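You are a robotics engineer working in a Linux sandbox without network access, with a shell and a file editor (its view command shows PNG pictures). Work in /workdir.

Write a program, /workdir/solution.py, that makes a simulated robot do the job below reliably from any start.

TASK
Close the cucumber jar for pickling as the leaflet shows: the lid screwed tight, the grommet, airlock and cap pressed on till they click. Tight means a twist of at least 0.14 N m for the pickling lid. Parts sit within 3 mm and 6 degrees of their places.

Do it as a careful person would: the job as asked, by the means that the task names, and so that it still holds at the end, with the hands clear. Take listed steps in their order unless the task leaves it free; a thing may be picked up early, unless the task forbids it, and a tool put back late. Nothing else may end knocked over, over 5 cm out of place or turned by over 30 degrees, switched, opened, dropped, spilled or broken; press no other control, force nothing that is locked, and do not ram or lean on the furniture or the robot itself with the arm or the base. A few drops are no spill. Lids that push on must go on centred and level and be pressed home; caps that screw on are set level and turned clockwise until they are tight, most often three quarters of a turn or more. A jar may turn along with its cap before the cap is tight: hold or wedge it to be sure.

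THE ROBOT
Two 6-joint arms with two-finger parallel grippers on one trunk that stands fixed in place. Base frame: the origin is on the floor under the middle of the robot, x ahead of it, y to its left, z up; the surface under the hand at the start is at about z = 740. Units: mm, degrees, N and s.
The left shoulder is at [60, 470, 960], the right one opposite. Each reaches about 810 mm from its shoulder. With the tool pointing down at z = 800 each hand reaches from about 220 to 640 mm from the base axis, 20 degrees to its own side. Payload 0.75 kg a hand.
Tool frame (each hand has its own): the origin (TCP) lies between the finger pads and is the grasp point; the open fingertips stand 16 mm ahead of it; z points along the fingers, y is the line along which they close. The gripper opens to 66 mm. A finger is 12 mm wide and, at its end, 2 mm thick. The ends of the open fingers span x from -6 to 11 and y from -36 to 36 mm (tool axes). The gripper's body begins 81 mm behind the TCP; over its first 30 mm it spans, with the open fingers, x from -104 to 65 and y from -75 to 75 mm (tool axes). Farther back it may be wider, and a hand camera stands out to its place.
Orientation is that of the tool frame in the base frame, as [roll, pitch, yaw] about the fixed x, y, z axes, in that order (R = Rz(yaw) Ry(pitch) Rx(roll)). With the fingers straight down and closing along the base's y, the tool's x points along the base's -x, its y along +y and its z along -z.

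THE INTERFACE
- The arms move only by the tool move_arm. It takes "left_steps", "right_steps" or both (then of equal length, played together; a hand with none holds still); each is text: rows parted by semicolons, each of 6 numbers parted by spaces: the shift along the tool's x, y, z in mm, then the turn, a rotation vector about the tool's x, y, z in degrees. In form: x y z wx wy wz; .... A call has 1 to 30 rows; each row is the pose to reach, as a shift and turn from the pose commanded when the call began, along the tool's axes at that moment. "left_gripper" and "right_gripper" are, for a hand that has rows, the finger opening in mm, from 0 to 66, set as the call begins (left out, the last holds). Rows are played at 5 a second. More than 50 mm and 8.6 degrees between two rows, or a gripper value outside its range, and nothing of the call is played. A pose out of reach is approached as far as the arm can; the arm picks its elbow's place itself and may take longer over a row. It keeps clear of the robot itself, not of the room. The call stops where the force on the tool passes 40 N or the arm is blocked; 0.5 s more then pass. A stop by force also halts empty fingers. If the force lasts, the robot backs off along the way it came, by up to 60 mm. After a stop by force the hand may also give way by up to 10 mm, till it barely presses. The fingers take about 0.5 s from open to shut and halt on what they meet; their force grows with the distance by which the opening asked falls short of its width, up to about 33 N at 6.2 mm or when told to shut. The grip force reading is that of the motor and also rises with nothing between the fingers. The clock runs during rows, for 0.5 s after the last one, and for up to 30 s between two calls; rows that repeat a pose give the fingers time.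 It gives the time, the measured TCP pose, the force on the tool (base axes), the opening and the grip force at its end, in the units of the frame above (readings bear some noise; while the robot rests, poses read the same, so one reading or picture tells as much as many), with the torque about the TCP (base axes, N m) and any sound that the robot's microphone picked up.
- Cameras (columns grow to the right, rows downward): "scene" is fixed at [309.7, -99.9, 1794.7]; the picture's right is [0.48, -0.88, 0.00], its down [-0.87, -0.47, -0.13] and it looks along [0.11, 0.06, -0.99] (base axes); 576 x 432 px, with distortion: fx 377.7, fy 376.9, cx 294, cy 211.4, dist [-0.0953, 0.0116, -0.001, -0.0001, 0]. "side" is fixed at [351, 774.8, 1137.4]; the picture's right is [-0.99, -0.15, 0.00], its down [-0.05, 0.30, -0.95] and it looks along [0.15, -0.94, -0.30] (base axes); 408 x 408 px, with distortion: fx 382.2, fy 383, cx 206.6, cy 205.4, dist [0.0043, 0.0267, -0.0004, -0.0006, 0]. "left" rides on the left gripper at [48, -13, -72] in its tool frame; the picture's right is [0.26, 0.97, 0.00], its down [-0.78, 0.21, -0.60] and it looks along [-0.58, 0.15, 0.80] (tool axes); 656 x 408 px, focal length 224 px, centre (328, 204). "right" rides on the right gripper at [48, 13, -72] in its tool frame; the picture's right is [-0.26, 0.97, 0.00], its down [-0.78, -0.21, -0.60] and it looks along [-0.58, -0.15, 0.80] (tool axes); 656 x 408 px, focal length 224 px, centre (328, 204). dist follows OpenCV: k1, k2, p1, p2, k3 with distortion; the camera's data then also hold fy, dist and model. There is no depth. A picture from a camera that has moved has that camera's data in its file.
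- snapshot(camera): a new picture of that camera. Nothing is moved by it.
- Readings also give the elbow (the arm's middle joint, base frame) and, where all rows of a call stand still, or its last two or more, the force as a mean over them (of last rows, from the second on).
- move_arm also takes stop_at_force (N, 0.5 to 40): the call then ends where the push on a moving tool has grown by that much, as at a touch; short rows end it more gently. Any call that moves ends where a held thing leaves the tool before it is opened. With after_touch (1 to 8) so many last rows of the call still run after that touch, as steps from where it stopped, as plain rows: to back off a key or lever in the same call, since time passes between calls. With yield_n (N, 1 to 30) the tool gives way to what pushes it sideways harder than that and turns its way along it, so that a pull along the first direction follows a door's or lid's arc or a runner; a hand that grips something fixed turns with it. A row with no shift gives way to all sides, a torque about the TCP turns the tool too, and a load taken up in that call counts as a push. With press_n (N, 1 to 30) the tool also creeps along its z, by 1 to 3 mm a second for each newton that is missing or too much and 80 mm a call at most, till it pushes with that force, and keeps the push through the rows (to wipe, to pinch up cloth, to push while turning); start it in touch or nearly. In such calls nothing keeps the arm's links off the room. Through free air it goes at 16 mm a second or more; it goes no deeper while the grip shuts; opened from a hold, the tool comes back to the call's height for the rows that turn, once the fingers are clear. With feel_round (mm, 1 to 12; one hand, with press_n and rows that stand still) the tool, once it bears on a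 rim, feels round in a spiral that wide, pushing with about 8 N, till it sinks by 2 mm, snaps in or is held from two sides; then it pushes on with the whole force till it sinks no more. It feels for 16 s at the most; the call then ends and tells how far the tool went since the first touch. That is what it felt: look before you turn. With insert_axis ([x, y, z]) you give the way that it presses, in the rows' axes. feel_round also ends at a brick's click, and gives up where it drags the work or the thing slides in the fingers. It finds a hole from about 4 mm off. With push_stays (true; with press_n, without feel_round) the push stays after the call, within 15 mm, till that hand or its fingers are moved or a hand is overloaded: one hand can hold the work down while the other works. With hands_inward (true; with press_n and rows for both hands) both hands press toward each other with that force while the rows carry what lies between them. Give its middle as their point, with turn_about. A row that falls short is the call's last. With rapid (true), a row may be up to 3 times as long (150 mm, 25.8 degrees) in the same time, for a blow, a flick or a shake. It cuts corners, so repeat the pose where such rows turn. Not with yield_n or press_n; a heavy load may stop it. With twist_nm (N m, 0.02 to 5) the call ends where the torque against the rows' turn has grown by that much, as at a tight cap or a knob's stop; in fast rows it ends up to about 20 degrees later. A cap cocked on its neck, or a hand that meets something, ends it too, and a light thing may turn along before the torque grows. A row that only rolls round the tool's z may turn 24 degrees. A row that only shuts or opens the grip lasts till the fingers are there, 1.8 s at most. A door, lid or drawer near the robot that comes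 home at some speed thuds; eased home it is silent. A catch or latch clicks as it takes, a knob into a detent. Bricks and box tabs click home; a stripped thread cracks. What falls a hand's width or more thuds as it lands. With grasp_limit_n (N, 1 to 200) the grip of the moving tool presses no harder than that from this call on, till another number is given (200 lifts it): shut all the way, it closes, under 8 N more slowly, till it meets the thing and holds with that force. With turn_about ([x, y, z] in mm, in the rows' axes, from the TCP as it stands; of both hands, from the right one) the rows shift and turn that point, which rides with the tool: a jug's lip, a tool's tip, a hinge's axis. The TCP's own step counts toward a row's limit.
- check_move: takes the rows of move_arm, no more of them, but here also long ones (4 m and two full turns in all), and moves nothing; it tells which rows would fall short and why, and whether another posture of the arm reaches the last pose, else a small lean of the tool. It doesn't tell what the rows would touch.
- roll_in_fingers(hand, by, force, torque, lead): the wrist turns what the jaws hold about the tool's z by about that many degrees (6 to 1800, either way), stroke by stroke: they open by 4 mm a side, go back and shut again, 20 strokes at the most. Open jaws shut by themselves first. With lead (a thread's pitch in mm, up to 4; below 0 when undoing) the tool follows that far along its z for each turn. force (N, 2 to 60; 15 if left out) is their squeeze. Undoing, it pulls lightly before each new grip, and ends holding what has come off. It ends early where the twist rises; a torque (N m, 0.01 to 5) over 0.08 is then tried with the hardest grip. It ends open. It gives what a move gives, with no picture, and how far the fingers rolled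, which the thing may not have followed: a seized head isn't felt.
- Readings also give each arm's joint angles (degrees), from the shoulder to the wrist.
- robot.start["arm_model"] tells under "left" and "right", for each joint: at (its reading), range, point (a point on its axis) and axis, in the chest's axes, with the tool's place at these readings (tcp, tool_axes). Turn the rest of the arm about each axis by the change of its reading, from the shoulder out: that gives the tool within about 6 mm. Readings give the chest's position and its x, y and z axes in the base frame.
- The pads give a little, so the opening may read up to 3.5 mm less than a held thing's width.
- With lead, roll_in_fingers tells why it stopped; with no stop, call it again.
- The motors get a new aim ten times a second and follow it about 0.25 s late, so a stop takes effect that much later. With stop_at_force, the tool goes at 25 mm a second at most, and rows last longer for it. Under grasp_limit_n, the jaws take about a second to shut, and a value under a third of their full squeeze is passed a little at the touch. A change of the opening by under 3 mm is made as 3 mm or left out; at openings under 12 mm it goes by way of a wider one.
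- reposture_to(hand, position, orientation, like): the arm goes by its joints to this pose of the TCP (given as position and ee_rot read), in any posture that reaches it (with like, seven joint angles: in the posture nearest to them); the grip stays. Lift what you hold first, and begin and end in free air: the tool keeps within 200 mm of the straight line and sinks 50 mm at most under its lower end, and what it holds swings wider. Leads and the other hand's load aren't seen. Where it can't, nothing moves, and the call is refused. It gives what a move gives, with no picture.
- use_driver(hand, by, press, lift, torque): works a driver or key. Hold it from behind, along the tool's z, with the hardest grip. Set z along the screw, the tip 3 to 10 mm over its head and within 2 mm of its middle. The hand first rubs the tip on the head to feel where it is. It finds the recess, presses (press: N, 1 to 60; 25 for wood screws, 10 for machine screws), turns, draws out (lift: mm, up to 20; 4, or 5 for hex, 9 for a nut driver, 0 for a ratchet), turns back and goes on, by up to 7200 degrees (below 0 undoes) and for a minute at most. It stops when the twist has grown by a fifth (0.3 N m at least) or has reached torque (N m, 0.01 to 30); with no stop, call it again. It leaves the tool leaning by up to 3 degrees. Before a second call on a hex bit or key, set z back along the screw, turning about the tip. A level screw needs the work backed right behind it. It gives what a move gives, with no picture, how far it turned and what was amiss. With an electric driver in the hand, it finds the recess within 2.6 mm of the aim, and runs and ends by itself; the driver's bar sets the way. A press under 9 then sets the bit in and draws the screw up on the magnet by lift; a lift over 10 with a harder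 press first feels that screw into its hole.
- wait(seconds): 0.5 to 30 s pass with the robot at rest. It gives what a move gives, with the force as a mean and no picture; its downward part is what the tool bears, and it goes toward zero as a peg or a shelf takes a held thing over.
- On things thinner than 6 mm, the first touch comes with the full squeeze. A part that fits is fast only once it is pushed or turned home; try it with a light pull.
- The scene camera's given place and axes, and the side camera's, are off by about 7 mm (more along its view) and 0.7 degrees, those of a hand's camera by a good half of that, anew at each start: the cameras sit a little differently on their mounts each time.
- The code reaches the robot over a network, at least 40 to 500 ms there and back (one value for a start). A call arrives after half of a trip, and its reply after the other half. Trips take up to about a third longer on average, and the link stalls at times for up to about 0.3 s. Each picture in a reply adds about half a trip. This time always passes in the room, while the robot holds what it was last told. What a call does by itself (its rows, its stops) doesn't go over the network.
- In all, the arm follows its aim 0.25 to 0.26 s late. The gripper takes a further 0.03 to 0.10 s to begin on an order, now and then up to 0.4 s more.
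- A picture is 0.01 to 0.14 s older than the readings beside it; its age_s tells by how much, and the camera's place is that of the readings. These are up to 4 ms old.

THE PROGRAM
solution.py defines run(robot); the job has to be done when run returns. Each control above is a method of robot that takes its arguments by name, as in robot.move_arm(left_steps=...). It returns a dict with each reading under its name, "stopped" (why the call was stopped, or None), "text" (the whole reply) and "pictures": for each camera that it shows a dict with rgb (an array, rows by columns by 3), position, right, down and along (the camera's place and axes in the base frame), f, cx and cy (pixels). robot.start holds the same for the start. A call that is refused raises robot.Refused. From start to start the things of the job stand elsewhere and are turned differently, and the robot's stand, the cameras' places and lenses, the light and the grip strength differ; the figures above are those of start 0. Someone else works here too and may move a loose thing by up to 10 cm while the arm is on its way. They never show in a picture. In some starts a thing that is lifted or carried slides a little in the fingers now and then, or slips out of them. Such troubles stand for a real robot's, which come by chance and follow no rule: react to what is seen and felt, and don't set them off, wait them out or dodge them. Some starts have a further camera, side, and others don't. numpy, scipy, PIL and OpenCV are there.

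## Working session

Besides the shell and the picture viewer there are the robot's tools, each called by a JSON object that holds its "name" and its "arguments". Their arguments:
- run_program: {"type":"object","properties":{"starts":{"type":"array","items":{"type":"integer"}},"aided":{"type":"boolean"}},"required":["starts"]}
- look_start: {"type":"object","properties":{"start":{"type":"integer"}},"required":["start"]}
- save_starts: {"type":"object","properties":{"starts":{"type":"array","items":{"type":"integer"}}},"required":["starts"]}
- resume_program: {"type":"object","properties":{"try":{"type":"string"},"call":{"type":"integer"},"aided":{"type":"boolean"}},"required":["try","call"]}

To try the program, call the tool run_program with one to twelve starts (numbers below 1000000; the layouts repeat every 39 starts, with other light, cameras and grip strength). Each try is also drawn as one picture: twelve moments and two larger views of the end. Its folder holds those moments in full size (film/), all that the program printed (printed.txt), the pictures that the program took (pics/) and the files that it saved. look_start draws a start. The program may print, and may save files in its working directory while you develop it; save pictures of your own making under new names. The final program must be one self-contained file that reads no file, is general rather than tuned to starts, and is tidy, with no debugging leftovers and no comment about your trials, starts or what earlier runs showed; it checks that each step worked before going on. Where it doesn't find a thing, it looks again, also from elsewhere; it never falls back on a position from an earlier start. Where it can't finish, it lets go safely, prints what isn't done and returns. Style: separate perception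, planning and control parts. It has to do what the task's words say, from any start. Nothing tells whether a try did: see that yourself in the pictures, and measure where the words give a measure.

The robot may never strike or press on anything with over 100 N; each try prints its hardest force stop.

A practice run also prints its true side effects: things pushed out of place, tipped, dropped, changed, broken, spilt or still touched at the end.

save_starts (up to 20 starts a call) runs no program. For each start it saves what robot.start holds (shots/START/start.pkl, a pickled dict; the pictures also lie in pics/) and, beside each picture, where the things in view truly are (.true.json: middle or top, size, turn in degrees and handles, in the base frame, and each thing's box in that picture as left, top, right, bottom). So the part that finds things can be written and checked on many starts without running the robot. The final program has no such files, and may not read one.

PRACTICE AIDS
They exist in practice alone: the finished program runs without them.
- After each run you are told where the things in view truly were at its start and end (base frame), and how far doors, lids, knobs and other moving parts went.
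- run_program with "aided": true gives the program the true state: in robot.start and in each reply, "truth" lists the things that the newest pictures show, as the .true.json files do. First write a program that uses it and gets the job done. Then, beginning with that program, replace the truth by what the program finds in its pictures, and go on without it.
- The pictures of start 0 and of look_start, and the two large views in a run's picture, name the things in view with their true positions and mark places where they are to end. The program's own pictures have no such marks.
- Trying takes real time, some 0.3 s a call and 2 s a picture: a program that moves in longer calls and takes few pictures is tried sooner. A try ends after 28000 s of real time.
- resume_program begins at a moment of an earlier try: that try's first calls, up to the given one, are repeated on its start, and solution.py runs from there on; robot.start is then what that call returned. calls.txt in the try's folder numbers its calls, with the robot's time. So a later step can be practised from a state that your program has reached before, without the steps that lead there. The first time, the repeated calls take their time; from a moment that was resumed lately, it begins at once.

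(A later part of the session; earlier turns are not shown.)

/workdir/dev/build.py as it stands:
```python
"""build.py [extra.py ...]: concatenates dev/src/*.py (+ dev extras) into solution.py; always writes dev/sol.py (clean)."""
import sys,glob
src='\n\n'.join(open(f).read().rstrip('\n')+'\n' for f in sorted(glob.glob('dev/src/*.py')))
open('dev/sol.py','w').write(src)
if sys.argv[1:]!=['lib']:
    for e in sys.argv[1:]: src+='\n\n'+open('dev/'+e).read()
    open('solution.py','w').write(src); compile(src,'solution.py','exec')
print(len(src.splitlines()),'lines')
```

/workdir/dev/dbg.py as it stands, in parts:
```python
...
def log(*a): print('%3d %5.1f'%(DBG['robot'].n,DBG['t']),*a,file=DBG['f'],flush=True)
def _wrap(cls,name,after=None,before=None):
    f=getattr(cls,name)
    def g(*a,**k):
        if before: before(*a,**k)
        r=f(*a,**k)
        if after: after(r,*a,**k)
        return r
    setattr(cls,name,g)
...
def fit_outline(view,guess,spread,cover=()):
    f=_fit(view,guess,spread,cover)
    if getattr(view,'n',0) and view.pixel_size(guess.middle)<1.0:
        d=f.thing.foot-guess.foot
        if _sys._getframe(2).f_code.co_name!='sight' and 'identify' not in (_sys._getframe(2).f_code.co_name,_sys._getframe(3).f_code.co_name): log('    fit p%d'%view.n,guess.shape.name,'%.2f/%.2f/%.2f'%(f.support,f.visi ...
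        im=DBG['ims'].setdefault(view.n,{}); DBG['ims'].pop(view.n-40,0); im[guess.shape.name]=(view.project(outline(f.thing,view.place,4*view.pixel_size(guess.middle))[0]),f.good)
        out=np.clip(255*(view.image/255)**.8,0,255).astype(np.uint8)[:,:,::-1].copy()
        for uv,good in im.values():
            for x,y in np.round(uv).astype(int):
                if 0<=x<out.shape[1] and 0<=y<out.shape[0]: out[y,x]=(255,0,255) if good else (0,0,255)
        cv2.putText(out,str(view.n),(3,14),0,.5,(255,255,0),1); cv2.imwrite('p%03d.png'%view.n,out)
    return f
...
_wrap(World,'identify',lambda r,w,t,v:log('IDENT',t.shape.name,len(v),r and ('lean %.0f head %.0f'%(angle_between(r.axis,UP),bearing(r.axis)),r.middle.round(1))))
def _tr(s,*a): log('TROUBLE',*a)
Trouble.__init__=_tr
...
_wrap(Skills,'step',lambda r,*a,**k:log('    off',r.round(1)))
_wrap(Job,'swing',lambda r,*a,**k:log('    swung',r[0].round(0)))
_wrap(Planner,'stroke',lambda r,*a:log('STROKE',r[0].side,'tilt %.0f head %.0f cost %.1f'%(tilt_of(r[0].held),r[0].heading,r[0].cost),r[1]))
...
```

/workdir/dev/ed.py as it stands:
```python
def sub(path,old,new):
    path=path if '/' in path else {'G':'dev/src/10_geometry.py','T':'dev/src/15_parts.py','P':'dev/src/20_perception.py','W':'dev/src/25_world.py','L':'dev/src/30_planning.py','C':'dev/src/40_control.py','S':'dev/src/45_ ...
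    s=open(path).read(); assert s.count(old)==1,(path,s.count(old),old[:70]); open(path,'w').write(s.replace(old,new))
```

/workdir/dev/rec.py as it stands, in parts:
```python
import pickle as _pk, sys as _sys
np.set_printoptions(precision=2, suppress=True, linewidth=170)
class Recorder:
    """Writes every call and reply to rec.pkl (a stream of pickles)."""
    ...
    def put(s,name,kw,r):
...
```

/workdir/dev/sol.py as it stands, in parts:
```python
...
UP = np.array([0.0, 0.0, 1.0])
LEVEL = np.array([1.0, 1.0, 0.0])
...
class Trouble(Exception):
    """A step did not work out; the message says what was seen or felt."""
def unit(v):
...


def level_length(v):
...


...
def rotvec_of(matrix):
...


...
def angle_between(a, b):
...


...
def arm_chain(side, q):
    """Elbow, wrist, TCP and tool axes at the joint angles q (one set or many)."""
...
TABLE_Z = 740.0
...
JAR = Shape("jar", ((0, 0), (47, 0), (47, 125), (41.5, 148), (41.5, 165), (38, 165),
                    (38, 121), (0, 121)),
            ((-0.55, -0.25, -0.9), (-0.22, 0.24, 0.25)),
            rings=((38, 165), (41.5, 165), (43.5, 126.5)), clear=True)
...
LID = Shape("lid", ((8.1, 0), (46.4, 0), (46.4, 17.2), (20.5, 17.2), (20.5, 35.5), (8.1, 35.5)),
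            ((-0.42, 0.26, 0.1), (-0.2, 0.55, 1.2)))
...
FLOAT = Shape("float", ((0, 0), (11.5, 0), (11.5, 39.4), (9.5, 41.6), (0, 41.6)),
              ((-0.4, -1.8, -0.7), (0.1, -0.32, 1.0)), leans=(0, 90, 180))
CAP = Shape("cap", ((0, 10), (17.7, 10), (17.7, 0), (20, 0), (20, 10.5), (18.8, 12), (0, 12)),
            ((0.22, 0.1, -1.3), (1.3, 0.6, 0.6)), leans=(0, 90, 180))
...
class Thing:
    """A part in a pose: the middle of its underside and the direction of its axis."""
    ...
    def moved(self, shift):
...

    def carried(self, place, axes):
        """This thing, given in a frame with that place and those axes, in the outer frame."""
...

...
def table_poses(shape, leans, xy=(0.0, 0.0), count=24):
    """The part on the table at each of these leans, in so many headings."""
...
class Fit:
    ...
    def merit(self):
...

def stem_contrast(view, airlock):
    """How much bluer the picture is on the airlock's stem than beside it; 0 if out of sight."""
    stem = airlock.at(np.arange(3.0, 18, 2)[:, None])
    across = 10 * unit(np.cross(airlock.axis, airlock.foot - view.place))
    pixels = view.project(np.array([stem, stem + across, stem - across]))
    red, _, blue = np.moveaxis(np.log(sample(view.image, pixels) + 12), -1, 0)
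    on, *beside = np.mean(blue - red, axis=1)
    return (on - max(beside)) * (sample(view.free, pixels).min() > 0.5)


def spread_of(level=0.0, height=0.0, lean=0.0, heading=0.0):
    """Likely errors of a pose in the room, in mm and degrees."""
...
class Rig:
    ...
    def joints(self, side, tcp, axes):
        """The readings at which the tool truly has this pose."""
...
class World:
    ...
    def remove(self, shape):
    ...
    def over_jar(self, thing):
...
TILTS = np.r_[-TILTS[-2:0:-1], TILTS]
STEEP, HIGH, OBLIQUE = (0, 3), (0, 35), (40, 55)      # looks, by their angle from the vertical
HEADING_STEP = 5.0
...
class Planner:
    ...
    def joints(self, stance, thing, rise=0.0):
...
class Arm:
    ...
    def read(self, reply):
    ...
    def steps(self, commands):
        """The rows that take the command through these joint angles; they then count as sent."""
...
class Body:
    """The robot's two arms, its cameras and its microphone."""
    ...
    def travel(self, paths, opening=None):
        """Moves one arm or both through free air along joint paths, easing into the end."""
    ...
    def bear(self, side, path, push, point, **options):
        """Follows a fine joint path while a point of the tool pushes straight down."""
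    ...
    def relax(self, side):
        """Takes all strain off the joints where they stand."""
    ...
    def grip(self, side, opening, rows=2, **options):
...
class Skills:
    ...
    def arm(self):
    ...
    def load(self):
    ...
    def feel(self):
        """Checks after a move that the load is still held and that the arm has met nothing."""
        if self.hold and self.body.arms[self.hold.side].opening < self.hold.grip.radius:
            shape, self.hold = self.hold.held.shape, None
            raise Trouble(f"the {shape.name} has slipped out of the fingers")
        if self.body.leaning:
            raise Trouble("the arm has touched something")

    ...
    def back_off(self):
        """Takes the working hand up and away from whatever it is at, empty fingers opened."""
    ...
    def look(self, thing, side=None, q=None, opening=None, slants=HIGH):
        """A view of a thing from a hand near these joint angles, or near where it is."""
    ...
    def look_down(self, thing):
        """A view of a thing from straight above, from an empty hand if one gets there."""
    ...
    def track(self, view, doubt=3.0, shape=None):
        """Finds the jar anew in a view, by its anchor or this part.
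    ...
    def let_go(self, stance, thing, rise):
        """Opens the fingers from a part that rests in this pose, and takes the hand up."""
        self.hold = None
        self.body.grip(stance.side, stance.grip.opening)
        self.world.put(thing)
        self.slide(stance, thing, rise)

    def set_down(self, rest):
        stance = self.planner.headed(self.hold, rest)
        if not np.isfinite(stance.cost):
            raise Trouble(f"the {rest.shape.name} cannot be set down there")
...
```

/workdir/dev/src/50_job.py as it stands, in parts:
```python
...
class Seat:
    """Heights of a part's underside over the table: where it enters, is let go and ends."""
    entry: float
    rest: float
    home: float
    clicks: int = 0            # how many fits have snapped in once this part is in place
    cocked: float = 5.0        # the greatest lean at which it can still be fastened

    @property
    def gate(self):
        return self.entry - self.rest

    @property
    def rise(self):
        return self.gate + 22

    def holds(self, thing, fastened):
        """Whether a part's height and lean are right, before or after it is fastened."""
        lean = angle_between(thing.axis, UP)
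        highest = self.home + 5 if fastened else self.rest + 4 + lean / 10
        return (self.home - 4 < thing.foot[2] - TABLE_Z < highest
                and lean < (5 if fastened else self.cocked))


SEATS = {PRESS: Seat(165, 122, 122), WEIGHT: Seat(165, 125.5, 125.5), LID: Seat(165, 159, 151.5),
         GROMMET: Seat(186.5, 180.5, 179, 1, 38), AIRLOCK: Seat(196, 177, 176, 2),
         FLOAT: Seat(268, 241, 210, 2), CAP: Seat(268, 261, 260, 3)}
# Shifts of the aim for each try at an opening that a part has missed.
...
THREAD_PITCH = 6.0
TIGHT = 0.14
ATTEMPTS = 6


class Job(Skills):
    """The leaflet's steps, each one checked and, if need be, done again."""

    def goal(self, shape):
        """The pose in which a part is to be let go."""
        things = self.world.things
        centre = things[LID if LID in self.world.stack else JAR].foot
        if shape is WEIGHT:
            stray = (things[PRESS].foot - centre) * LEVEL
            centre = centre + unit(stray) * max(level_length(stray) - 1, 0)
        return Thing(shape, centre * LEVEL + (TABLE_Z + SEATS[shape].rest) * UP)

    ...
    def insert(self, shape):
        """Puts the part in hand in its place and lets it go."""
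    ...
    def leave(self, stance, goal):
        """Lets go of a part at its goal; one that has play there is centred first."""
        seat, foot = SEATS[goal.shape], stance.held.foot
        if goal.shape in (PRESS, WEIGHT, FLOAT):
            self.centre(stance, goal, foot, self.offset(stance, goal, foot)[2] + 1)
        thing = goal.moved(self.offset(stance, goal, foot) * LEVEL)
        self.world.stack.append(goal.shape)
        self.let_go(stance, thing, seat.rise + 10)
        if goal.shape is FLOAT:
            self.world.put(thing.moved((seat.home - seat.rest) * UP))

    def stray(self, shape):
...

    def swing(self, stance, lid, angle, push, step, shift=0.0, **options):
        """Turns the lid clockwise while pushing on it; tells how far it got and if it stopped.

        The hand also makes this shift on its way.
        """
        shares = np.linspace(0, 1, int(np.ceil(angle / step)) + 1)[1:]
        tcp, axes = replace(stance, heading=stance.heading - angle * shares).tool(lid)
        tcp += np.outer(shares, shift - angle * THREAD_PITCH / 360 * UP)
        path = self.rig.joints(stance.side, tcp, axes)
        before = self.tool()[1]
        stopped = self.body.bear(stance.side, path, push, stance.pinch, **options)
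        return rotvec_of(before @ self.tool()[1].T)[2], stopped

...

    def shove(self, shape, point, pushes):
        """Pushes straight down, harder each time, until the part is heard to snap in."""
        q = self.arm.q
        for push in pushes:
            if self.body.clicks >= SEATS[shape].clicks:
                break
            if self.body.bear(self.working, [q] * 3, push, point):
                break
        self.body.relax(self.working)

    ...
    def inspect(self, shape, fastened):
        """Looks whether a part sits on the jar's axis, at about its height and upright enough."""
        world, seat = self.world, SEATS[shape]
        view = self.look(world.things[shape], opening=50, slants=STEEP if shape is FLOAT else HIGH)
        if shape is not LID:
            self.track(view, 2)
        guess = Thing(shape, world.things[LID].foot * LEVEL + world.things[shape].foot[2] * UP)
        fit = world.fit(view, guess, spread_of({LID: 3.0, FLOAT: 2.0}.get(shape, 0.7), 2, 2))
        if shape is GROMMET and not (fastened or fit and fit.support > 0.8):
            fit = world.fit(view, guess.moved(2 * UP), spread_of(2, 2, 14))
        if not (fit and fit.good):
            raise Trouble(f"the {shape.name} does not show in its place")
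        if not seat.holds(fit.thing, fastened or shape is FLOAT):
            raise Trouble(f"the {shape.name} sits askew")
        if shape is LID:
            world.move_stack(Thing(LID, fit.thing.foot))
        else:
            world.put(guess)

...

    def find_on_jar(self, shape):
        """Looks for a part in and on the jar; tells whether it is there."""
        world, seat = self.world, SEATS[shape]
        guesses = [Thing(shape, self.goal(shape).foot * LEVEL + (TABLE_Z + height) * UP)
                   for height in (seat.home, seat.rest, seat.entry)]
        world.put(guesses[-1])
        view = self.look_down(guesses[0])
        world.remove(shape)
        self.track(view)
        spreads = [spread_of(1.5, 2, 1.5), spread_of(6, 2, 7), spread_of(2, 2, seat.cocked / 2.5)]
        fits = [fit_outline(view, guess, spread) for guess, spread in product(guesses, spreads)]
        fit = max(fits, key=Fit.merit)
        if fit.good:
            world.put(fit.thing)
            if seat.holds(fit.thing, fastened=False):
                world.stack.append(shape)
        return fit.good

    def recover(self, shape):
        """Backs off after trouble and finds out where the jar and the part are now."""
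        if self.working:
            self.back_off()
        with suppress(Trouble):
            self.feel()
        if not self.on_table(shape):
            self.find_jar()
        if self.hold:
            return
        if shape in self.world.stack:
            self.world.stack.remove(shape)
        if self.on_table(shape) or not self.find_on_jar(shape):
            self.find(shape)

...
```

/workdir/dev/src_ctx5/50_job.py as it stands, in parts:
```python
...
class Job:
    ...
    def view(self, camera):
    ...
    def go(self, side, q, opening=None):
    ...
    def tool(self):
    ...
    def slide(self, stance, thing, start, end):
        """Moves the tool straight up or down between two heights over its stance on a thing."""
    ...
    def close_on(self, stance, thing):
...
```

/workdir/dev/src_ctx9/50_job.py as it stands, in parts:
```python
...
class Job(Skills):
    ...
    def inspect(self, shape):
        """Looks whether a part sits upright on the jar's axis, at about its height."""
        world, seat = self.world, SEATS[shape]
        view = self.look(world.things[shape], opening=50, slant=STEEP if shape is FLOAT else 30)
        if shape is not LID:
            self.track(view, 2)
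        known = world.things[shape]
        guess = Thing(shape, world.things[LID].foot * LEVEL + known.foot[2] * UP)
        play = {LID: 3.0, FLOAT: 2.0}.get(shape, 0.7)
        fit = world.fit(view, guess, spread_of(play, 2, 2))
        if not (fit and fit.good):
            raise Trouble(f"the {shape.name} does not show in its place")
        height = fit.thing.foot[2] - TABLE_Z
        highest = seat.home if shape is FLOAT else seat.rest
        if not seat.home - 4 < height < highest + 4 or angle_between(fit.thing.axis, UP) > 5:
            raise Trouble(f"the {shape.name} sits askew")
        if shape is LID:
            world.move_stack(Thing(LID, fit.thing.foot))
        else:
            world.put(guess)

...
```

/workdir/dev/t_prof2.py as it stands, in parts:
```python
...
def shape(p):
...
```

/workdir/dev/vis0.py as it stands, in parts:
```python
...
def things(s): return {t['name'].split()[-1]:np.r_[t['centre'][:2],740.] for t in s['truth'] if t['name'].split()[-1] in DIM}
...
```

```bash
cd /workdir; cat > /tmp/e4.py <<'E'
import sys,re; sys.path.insert(0,'dev')
from ed import sub
s=open('dev/src/50_job.py').read()
a=s.index('    def swing(self'); b=s.index('    def shove(self')
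s=s[:a]+'''    def swing(self, stance, lid, creep, angles, push, **options):
        """Turns the lid clockwise through these angles while pushing on it.

        The hand creeps by so much for each degree. Tells the angle reached and if it stopped.
        """
        tcp, axes = replace(stance, heading=stance.heading - angles).tool(lid)
        path = self.rig.joints(stance.side, tcp + np.outer(angles, creep), axes)
        stopped = self.body.bear(stance.side, path, push, stance.pinch, **options)
        return rotvec_of(stance.tool(lid)[1] @ self.tool()[1].T)[2], stopped

    def stroke(self, stance, span, creep, twists):
        """Grips the lid and turns it: briskly while it runs free, then in short, firm steps.

        Tells the angle, and adds the twist after each of these steps to twists.
        """
        lid, angle, snug = self.world.things[LID], 0.0, twists[-1] > SNUG
        self.slide(stance, lid, 5)
        self.close_on(stance, lid)
        if not snug:
            arc = max(span - 12, 25)
            angles = np.linspace(0, arc, int(arc / 7.5) + 2)[1:]
            angle, stopped = self.swing(stance, lid, creep, angles, 6, twist_nm=TIGHT)
            snug = stopped or self.arm.torque[2] > SNUG
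        for _ in range(4):
            if snug and angle < span - 6 and not tight(twists):
                angle, _ = self.swing(stance, lid, creep, angle + np.linspace(3, 11, 4), 14)
                twists.append(self.arm.torque[2])
                snug = twists[-1] > SNUG
        self.body.relax(stance.side)
        self.body.grip(stance.side, stance.grip.opening)
        return angle

    def screw(self):
        """Screws the lid tight, stroke by stroke; the push on it keeps the jar from turning.

        Where the strokes drag the jar along, the next ones lean the other way.
        """
        world, twists, origin = self.world, [0.0], None
        stance, span = self.planner.stroke(world.things[LID], self.working)
        side, descent = stance.side, -THREAD_PITCH / 360 * UP
        self.go(side, self.planner.joints(stance, world.things[LID], 22), stance.grip.opening)
        for _ in range(int(900 / span) + 3):
            if not any(self.track(self.view(side)) for _ in range(2)):
                raise Trouble("the lid is not where it was")
            origin = origin or world.things[LID]
            drift = (world.things[LID].foot - origin.foot) * LEVEL
            creep = descent - unit(drift) * np.clip(level_length(drift) - 1, 0, 4) / span
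            angle = self.stroke(stance, span, creep, twists)
            lid = world.things[LID].moved(angle * descent)
            world.put(lid)
            turned = replace(stance, heading=stance.heading - angle)
            if tight(twists):
                self.slide(turned, lid, 25)
                if lid.foot[2] > TABLE_Z + SEATS[LID].home + 3.5:
                    raise Trouble("the lid jams before it is down")
                print(f"lid: tight, with a twist of {twists[-1]:.2f} N m read at the wrist")
                return
            headings = np.linspace(turned.heading, stance.heading, int(span / 10) + 1)
            back = self.planner.joints(replace(stance, heading=headings), lid, 20)
            self.body.travel({side: [self.planner.joints(turned, lid, 8), *back]})
        raise Trouble("the lid does not get tight")

'''+s[b:]
a=s.index('    def find_on_jar(self'); b=s.index('    def recover(self')
s=s[:a]+'''    def find_on_jar(self, shape):
        """Looks for a part in and on the jar, from above and aslant; tells whether it is there."""
        world, seat = self.world, SEATS[shape]
        guesses = [Thing(shape, self.goal(shape).foot * LEVEL + (TABLE_Z + height) * UP)
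                   for height in sorted({seat.home, seat.rest, seat.entry})]
        world.put(guesses[-1])
        views = [self.look_down(guesses[0]), self.look(guesses[0], slants=ASLANT)]
        world.remove(shape)
        self.track(views[0])
        spreads = [spread_of(1.5, 2, 1.5), spread_of(6, 2, 7), spread_of(2, 2, seat.cocked / 2.5)]
        thing = agreed_pose(views, product(guesses, spreads))
        if thing:
            world.put(thing)
            if seat.holds(thing, fastened=False):
                world.stack.append(shape)
        return bool(thing)

'''+s[b:]
open('dev/src/50_job.py','w').write(s)
sub('J','''TIGHT = 0.14
ATTEMPTS = 6

''','''TIGHT = 0.14
SNUG = 0.16                    # a twist as read, beyond what a lid that runs free shows
ATTEMPTS = 6


def tight(twists):
    """Whether the last twists read leave TIGHT or more when the joints' friction is taken off."""
    return twists[-1] > TIGHT + 0.18 or min(twists[-2:]) > TIGHT + 0.1

''')
sub('J','''    """Heights of a part's underside over the table: where it enters, is let go and ends."""''','''    """Heights of a part's underside over the table: as it enters, lies loose and is fastened."""''')
sub('J','''    cocked: float = 5.0        # the greatest lean at which it can still be fastened

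    @property
    def gate(self):
        return self.entry - self.rest
''','''    cocked: float = 5.0        # the greatest lean at which it can still be fastened
    drop: float = 0.0          # how far it falls after it is let go

    @property
    def gate(self):
        return self.entry - self.rest - self.drop
''')
sub('J','FLOAT: Seat(268, 241, 210, 2), CAP','FLOAT: Seat(268, 210, 210, 2, 10, 38), CAP')
sub('J','''        return Thing(shape, centre * LEVEL + (TABLE_Z + SEATS[shape].rest) * UP)''','''        return Thing(shape, centre * LEVEL + (TABLE_Z + SEATS[shape].rest + SEATS[shape].drop) * UP)''')
sub('J','''        if goal.shape is FLOAT:
            self.world.put(thing.moved((seat.home - seat.rest) * UP))
''','''        self.world.put(thing.moved(-seat.drop * UP))
''')
sub('J','''        fit = world.fit(view, guess, spread_of({LID: 3.0, FLOAT: 2.0}.get(shape, 0.7), 2, 2))
''','''        play = {LID: 3.0, FLOAT: 2.0}.get(shape, 0.7)
        fit = world.fit(view, guess, spread_of(play, 2, 0 if shape is FLOAT else 2))
''')
sub('J','seat.holds(fit.thing, fastened or shape is FLOAT)','seat.holds(fit.thing, fastened)')
sub('L','STEEP, HIGH, OBLIQUE = (0, 3), (0, 35), (40, 55)      # looks, by their angle from the vertical',
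 '# Looks, by their angle from the vertical.\nSTEEP, HIGH, ASLANT, OBLIQUE = (0, 3), (0, 35), (25, 35), (40, 55)')
sub('P','''def stem_contrast(''','''def agreed_pose(views, starts):
    """The pose that two views both bear out best, or None; each start is a guess and a spread."""
    options = []
    for (guess, spread), (first, second) in product(starts, (views, views[::-1])):
        fit = fit_outline(first, guess, spread)
        if fit.good:
            check = fit_outline(second, fit.thing, spread_of(1, 1.2, 1.5))
            if check.good and fit.support + check.support > 1.4:
                options.append((fit.merit() + check.merit(), check.thing))
    return max(options, key=lambda option: option[0], default=(0, None))[1]


def stem_contrast(''')
sub('S','''            shape, self.hold = self.hold.held.shape, None
            raise Trouble(f"the {shape.name} has slipped out of the fingers")
''','''            side = self.hold.side
            lost = self.hold.held.carried(*self.rig.tool(side, self.body.arms[side].q))
            self.hold = None
            if not self.world.over_jar(lost):
                self.world.put(table_poses(lost.shape, lost.shape.leans, lost.middle)[0])
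            raise Trouble(f"the {lost.shape.name} has slipped out of the fingers")
''')
sub('S','''        self.body.grip(stance.side, stance.grip.opening)
        self.world.put(thing)
''','''        self.body.grip(stance.side, stance.grip.opening)
        if self.arm.opening < stance.grip.opening - 4:
            self.body.grip(stance.side, stance.grip.opening, 4)
        if self.arm.opening < stance.grip.opening - 4:     # wedged in an opening
            self.body.grip(stance.side, max(self.arm.opening - 4, 0))
        self.world.put(thing)
''')
sub('J','''        if self.working:
            self.back_off()
        with suppress(Trouble):
            self.feel()
''','''        with suppress(Trouble):
            self.feel()
        if self.working:
            self.back_off()
''')
sub('dev/dbg.py',"lambda r,*a,**k:log('    swung',r[0].round(0))","lambda r,j,*a,**k:log('    swung',r[0].round(0),j.arm.torque[2])")
sub('dev/dbg.py',"and 'identify' not in (","and not {'identify','agreed_pose'}&set((")
sub('dev/dbg.py',"_sys._getframe(3).f_code.co_name): log(","_sys._getframe(3).f_code.co_name,_sys._getframe(1).f_code.co_name)): log(")
sub('dev/dbg.py',"def _tr(","_ap=agreed_pose\ndef agreed_pose(v,s):\n    t=_ap(v,s); log('AGREED',t and (t.foot.round(1),'%.1f deg'%angle_between(t.axis,UP))); return t\ndef _tr(")
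E
python3 /tmp/e4.py; python3 dev/build.py rec.py dbg.py; python3 dev/mock.py 21 25 | grep -v "in place"; grep swung /tmp/mock/25/log.txt | tail -4
```

```text
2369 lines
lid: tight, with a twist of 0.32 N m read at the wrist
21 ok sim 438 calls 241 pics 71 cpu 18 on 7 clicks 3 turn 440 [(172, 'lid', np.float32(0.19)), (186, 'lid', np.float32(0.34)), (238, 'lid', np.float32(0.38))]
lid: tight, with a twist of 0.32 N m read at the wrist
25 ok sim 474 calls 257 pics 75 cpu 13 on 7 clicks 3 turn 440 [(173, 'lid', np.float32(0.2)), (240, 'lid', np.float32(0.34))]
140 194.6     swung 103.0 0.0
149 210.6     swung 29.0 0.32
150 212.4     swung 40.0 0.32
151 214.2     swung 51.0 0.32
```

```bash
cd /workdir; for r in 021_start10 021_start15 027_start15 027_start21 027_start22; do echo $r; grep -B4 -A1 "left the tool" runs/$r/log.txt | grep -v " fit " | cut -c1-130 | head -8; done; grep -l "left the tool" runs/020*/log.txt
```

```text
021_start10
 90 116.5 INSERT
 91 119.1   mv r 12 p [451.9 -18.2 961.4] F [-1.6 -2.3 -1.3] tz 0.02 g 0.0 25.3  {'stopped': 'stopped in row 6 (right hand): the h
 91 119.1 TROUBLE the arm did not get there: stopped in row 6 (right hand): the held thing left the tool; the commanded pose is no
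 91 119.1 BACK_OFF
021_start15
170 268.5   mv l 2 p [365.4  77.6 767. ] F [-0.7  1.5  0.8] tz 0.05 g 37.4 0.1  
170 268.5     off [ 0.4  0.4 -0.7]
171 271.9   mv l 9 p [366.2  77.1 767.3] F [ 0.3 -0.1  2. ] tz -0.03 g 20.2 3.8  
171 271.9 HELD [ 0.6 -0.  -0.6] [-0.32  0.   -0.95]
172 273.8   mv l 4 p [366.4  76.7 822.8] F [ 1.2 -1.1 -2. ] tz -0.01 g 12.6 0.1  {'stopped': 'stopped in row 4 (left hand): the he
172 273.8 TROUBLE the arm did not get there: stopped in row 4 (left hand): the held thing left the tool; the commanded pose is now
172 273.8 BACK_OFF
027_start15
328 495.9   mv r 2 p [ 569.3 -335.1  764.3] F [-5.9 -4.4  1.9] tz 0.05 g 50.2 0.1  
328 495.9     off [ 0.4 -0.2  0.9]
329 497.6   mv r 4 p [ 569.5 -334.   765.1] F [-5.2 -2.8  1.1] tz -0.02 g 32.8 32.9  
329 497.6 HELD [0.2 0.  1.7] [-0.89  0.   -0.45]
330 499.8   mv r 4 p [ 569.1 -334.9  816.3] F [ 4.   1.4 -0.6] tz 0.05 g 0.0 25.7  {'stopped': 'stopped in row 4 (right hand): the
330 499.8 TROUBLE the arm did not get there: stopped in row 4 (right hand): the held thing left the tool; the commanded pose is no
330 499.8 BACK_OFF
027_start21
100 137.8   mv r 3 p [506.9  34.7 777.2] F [-4.7 -3.4  2.6] tz 0.02 g 54.9 0.1  
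100 137.8     off [ 0.7 -0.3  0.2]
101 139.4   mv r 4 p [506.9  35.9 777.4] F [-4.8 -3.5  1.8] tz 0.02 g 40.7 27.6  
101 139.4 HELD [ 1.3  0.  -0.7] [-0.75  0.   -0.66]
102 141.7   mv r 4 p [508.5  35.5 831.2] F [ 1.1  0.9 -1.1] tz 0.05 g 0.0 21.6  {'stopped': 'stopped in row 4 (right hand): the he
102 141.7 TROUBLE the arm did not get there: stopped in row 4 (right hand): the held thing left the tool; the commanded pose is no
102 141.7 BACK_OFF
027_start22
194 310.3   mv r 9 p [ 503.8 -340.8  768.3] F [-0.7  0.1  1.7] tz -0.01 g 22.7 2.0  
194 310.3 HELD [-2.1  0.  -2.8] [ 0.01 -0.   -1.  ]
195 311.9   mv r 4 p [ 506.1 -339.   823.8] F [-0.4  0.1 -2.4] tz 0.0 g 22.7 2.3  
196 311.9 INSERT
197 316.0   mv r 9 p [ 379.5 -219.1 1043.8] F [-0.2 -0.4 -1.3] tz -0.06 g 13.1 0.1  {'stopped': 'stopped in row 9 (right hand): th
197 316.0 TROUBLE the arm did not get there: stopped in row 9 (right hand): the held thing left the tool; the commanded pose is no
197 316.0 BACK_OFF
```

```bash
cd /workdir; cat > /tmp/e5.py <<'E'
import sys,re; sys.path.insert(0,'dev')
from ed import sub
sub('J','''        with suppress(Trouble):
            self.feel()
        if self.working:
            self.back_off()
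''','''        if self.working:
            self.back_off()
        with suppress(Trouble):
            self.feel()
''')
sub('S','self.body.arms[self.hold.side].opening < self.hold.grip.radius:','self.body.arms[self.hold.side].opening < 2 * self.hold.grip.radius - 8:')
E
python3 /tmp/e5.py; cat > dev/drop.py <<'E'
# practice only: lets each part fall once on its way, as a slip would
DROP=dict(done=set(),job=None,rnd=np.random.default_rng(int(_os.getcwd().rsplit('start',1)[-1].rsplit('/',1)[-1])+int(_time.time())%1000),at={})
_wrap(Job,'place',None,lambda j,s:DROP.update(job=j))
_send=Body.send
def _dsend(b,commands,opening=None,**k):
    j=DROP['job']
    if j and j.hold and j.hold.side in commands and j.load.shape not in DROP['done'] and _sys._getframe(1).f_code.co_name=='travel':
        side,shape=j.hold.side,j.load.shape; rows=commands[side]; a=b.arms[side]
        left=DROP['at'].setdefault(shape,DROP['rnd'].uniform(30,330))
        P=arm_chain(side,np.vstack([a.command,rows]))[2]; s=np.cumsum(np.linalg.norm(np.diff(P,axis=0),axis=1))
        near=level_length(P[1:]-j.world.things[JAR].foot)<60
        hit=np.flatnonzero((s>left)|near)
        if len(hit):
            i=max(hit[0],1); DROP['done'].add(shape); log('DROP',shape.name,P[i].round())
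            _send(b,{side:rows[:i]}); _send(b,{side:[rows[min(i,len(rows)-1)]]*2},min(a.opening+10,66)); _send(b,{side:[a.command]*4},0,grasp_limit_n=30)
            return 'the held thing left the tool (practice)'
        DROP['at'][shape]=left-s[-1]
    return _send(b,commands,opening,**k)
Body.send=_dsend
E
python3 dev/build.py rec.py dbg.py drop.py; python3 dev/mock.py 23 | tail -22
```

```text
2390 linesTraceback (most recent call last):
  File "/workdir/dev/mock.py", line 4, in <module>
    G={'__name__':'solution'}; exec(compile(open('solution.py').read(),'solution.py','exec'),G); globals().update({k:v for k,v in G.items() if not k.startswith('__')})
                               ~~~~^^^^^^^^^^^^^^^^^^^^^^^^^^^^^^^^^^^^^^^^^^^^^^^^^^^^^^^^^^^^
  File "solution.py", line 2373, in <module>
    DROP=dict(done=set(),job=None,rnd=np.random.default_rng(int(_os.getcwd().rsplit('start',1)[-1].rsplit('/',1)[-1])+int(_time.time())%1000),at={})
                                                            ~~~^^^^^^^^^^^^^^^^^^^^^^^^^^^^^^^^^^^^^^^^^^^^^^^^^^^^^^
ValueError: invalid literal for int() with base 10: 'workdir'
```

```bash
cd /workdir; sed -i "s/rnd=np.random.default_rng(.*),at=/rnd=np.random.default_rng(),at=/" dev/drop.py; python3 dev/build.py rec.py dbg.py drop.py; python3 dev/mock.py 23 | tail -22; cp dev/sol.py dev/sol_028.py
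```

```text
2390 lines
press: the arm did not get there: the held thing left the tool (practice)
press: in place
weight: the arm did not get there: the held thing left the tool (practice)
weight: no grasp brings the weight to the jar
weight: no grasp brings the weight to the jar
weight: no grasp brings the weight to the jar
weight: no grasp brings the weight to the jar
weight: no grasp brings the weight to the jar
Stopped: the weight is not in place after 6 attempts. Not done: weight, lid, grommet, airlock, float, cap.
23 ok sim 184 calls 92 pics 43 cpu 17 on 1 clicks 0 turn 0 [(69, 'weight', np.float32(0.0)), (74, 'weight', np.float32(0.0)), (79, 'weight', np.float32(0.0)), (84, 'weight', np.float32(0.0)), (89, 'weight', np.float32(0.0))]
```

```bash
cd /workdir && ls && wc -l dev/src/*.py && cat dev/drop.py
```

```text
dev
fits
pics
runs
shots
solution.py
start0
v
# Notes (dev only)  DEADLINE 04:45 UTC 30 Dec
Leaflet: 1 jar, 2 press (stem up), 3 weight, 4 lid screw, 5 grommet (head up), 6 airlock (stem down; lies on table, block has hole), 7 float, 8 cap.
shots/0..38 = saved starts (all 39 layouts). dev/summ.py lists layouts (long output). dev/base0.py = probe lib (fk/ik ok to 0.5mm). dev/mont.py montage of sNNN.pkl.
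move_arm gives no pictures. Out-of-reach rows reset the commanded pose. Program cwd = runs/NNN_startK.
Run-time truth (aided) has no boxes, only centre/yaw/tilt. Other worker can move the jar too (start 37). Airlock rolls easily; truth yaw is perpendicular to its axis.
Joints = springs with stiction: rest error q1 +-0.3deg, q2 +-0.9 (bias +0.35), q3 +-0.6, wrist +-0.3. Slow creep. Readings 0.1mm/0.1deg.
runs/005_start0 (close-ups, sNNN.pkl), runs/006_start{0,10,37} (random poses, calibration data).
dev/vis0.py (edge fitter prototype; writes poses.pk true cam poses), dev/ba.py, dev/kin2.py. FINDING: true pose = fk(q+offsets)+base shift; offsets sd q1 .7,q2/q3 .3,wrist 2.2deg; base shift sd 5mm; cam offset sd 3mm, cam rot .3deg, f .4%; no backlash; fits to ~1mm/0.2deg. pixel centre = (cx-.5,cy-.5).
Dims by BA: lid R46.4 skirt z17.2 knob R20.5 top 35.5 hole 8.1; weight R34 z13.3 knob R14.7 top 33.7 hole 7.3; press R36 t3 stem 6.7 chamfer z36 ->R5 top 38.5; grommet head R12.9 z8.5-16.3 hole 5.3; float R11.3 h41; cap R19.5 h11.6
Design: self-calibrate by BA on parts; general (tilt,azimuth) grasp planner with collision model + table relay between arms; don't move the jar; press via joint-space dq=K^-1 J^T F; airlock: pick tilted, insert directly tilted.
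runs/008_start0: s0-4 finger openings 66,50,34,18,0; s5-9 side views lid,weight,grommet,press,airlock; s10-19 gripper; s20-22 jar; s23 airlock. Stiffness Nm/rad ~ q1 86,q2 265,q3 120-150,q5 100 (dev/stiff.py). Plain Cartesian push gives 40-100% lateral force. Wrist singular near tilt 45 at table height (use |q4|<=90 branch).
   122 dev/src/10_geometry.py
   113 dev/src/15_parts.py
   551 dev/src/20_perception.py
   178 dev/src/25_world.py
   381 dev/src/30_planning.py
   199 dev/src/40_control.py
   340 dev/src/45_skills.py
   375 dev/src/50_job.py
  2259 total
# practice only: lets each part fall once on its way, as a slip would
DROP=dict(done=set(),job=None,rnd=np.random.default_rng(),at={})
_wrap(Job,'place',None,lambda j,s:DROP.update(job=j))
_send=Body.send
def _dsend(b,commands,opening=None,**k):
    j=DROP['job']
    if j and j.hold and j.hold.side in commands and j.load.shape not in DROP['done'] and _sys._getframe(1).f_code.co_name=='travel':
        side,shape=j.hold.side,j.load.shape; rows=commands[side]; a=b.arms[side]
        left=DROP['at'].setdefault(shape,DROP['rnd'].uniform(30,330))
        P=arm_chain(side,np.vstack([a.command,rows]))[2]; s=np.cumsum(np.linalg.norm(np.diff(P,axis=0),axis=1))
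        near=level_length(P[1:]-j.world.things[JAR].foot)<60
        hit=np.flatnonzero((s>left)|near)
        if len(hit):
            i=max(hit[0],1); DROP['done'].add(shape); log('DROP',shape.name,P[i].round())
            _send(b,{side:rows[:i]}); _send(b,{side:[rows[min(i,len(rows)-1)]]*2},min(a.opening+10,66)); _send(b,{side:[a.command]*4},0,grasp_limit_n=30)
            return 'the held thing left the tool (practice)'
        DROP['at'][shape]=left-s[-1]
    return _send(b,commands,opening,**k)
Body.send=_dsend
```

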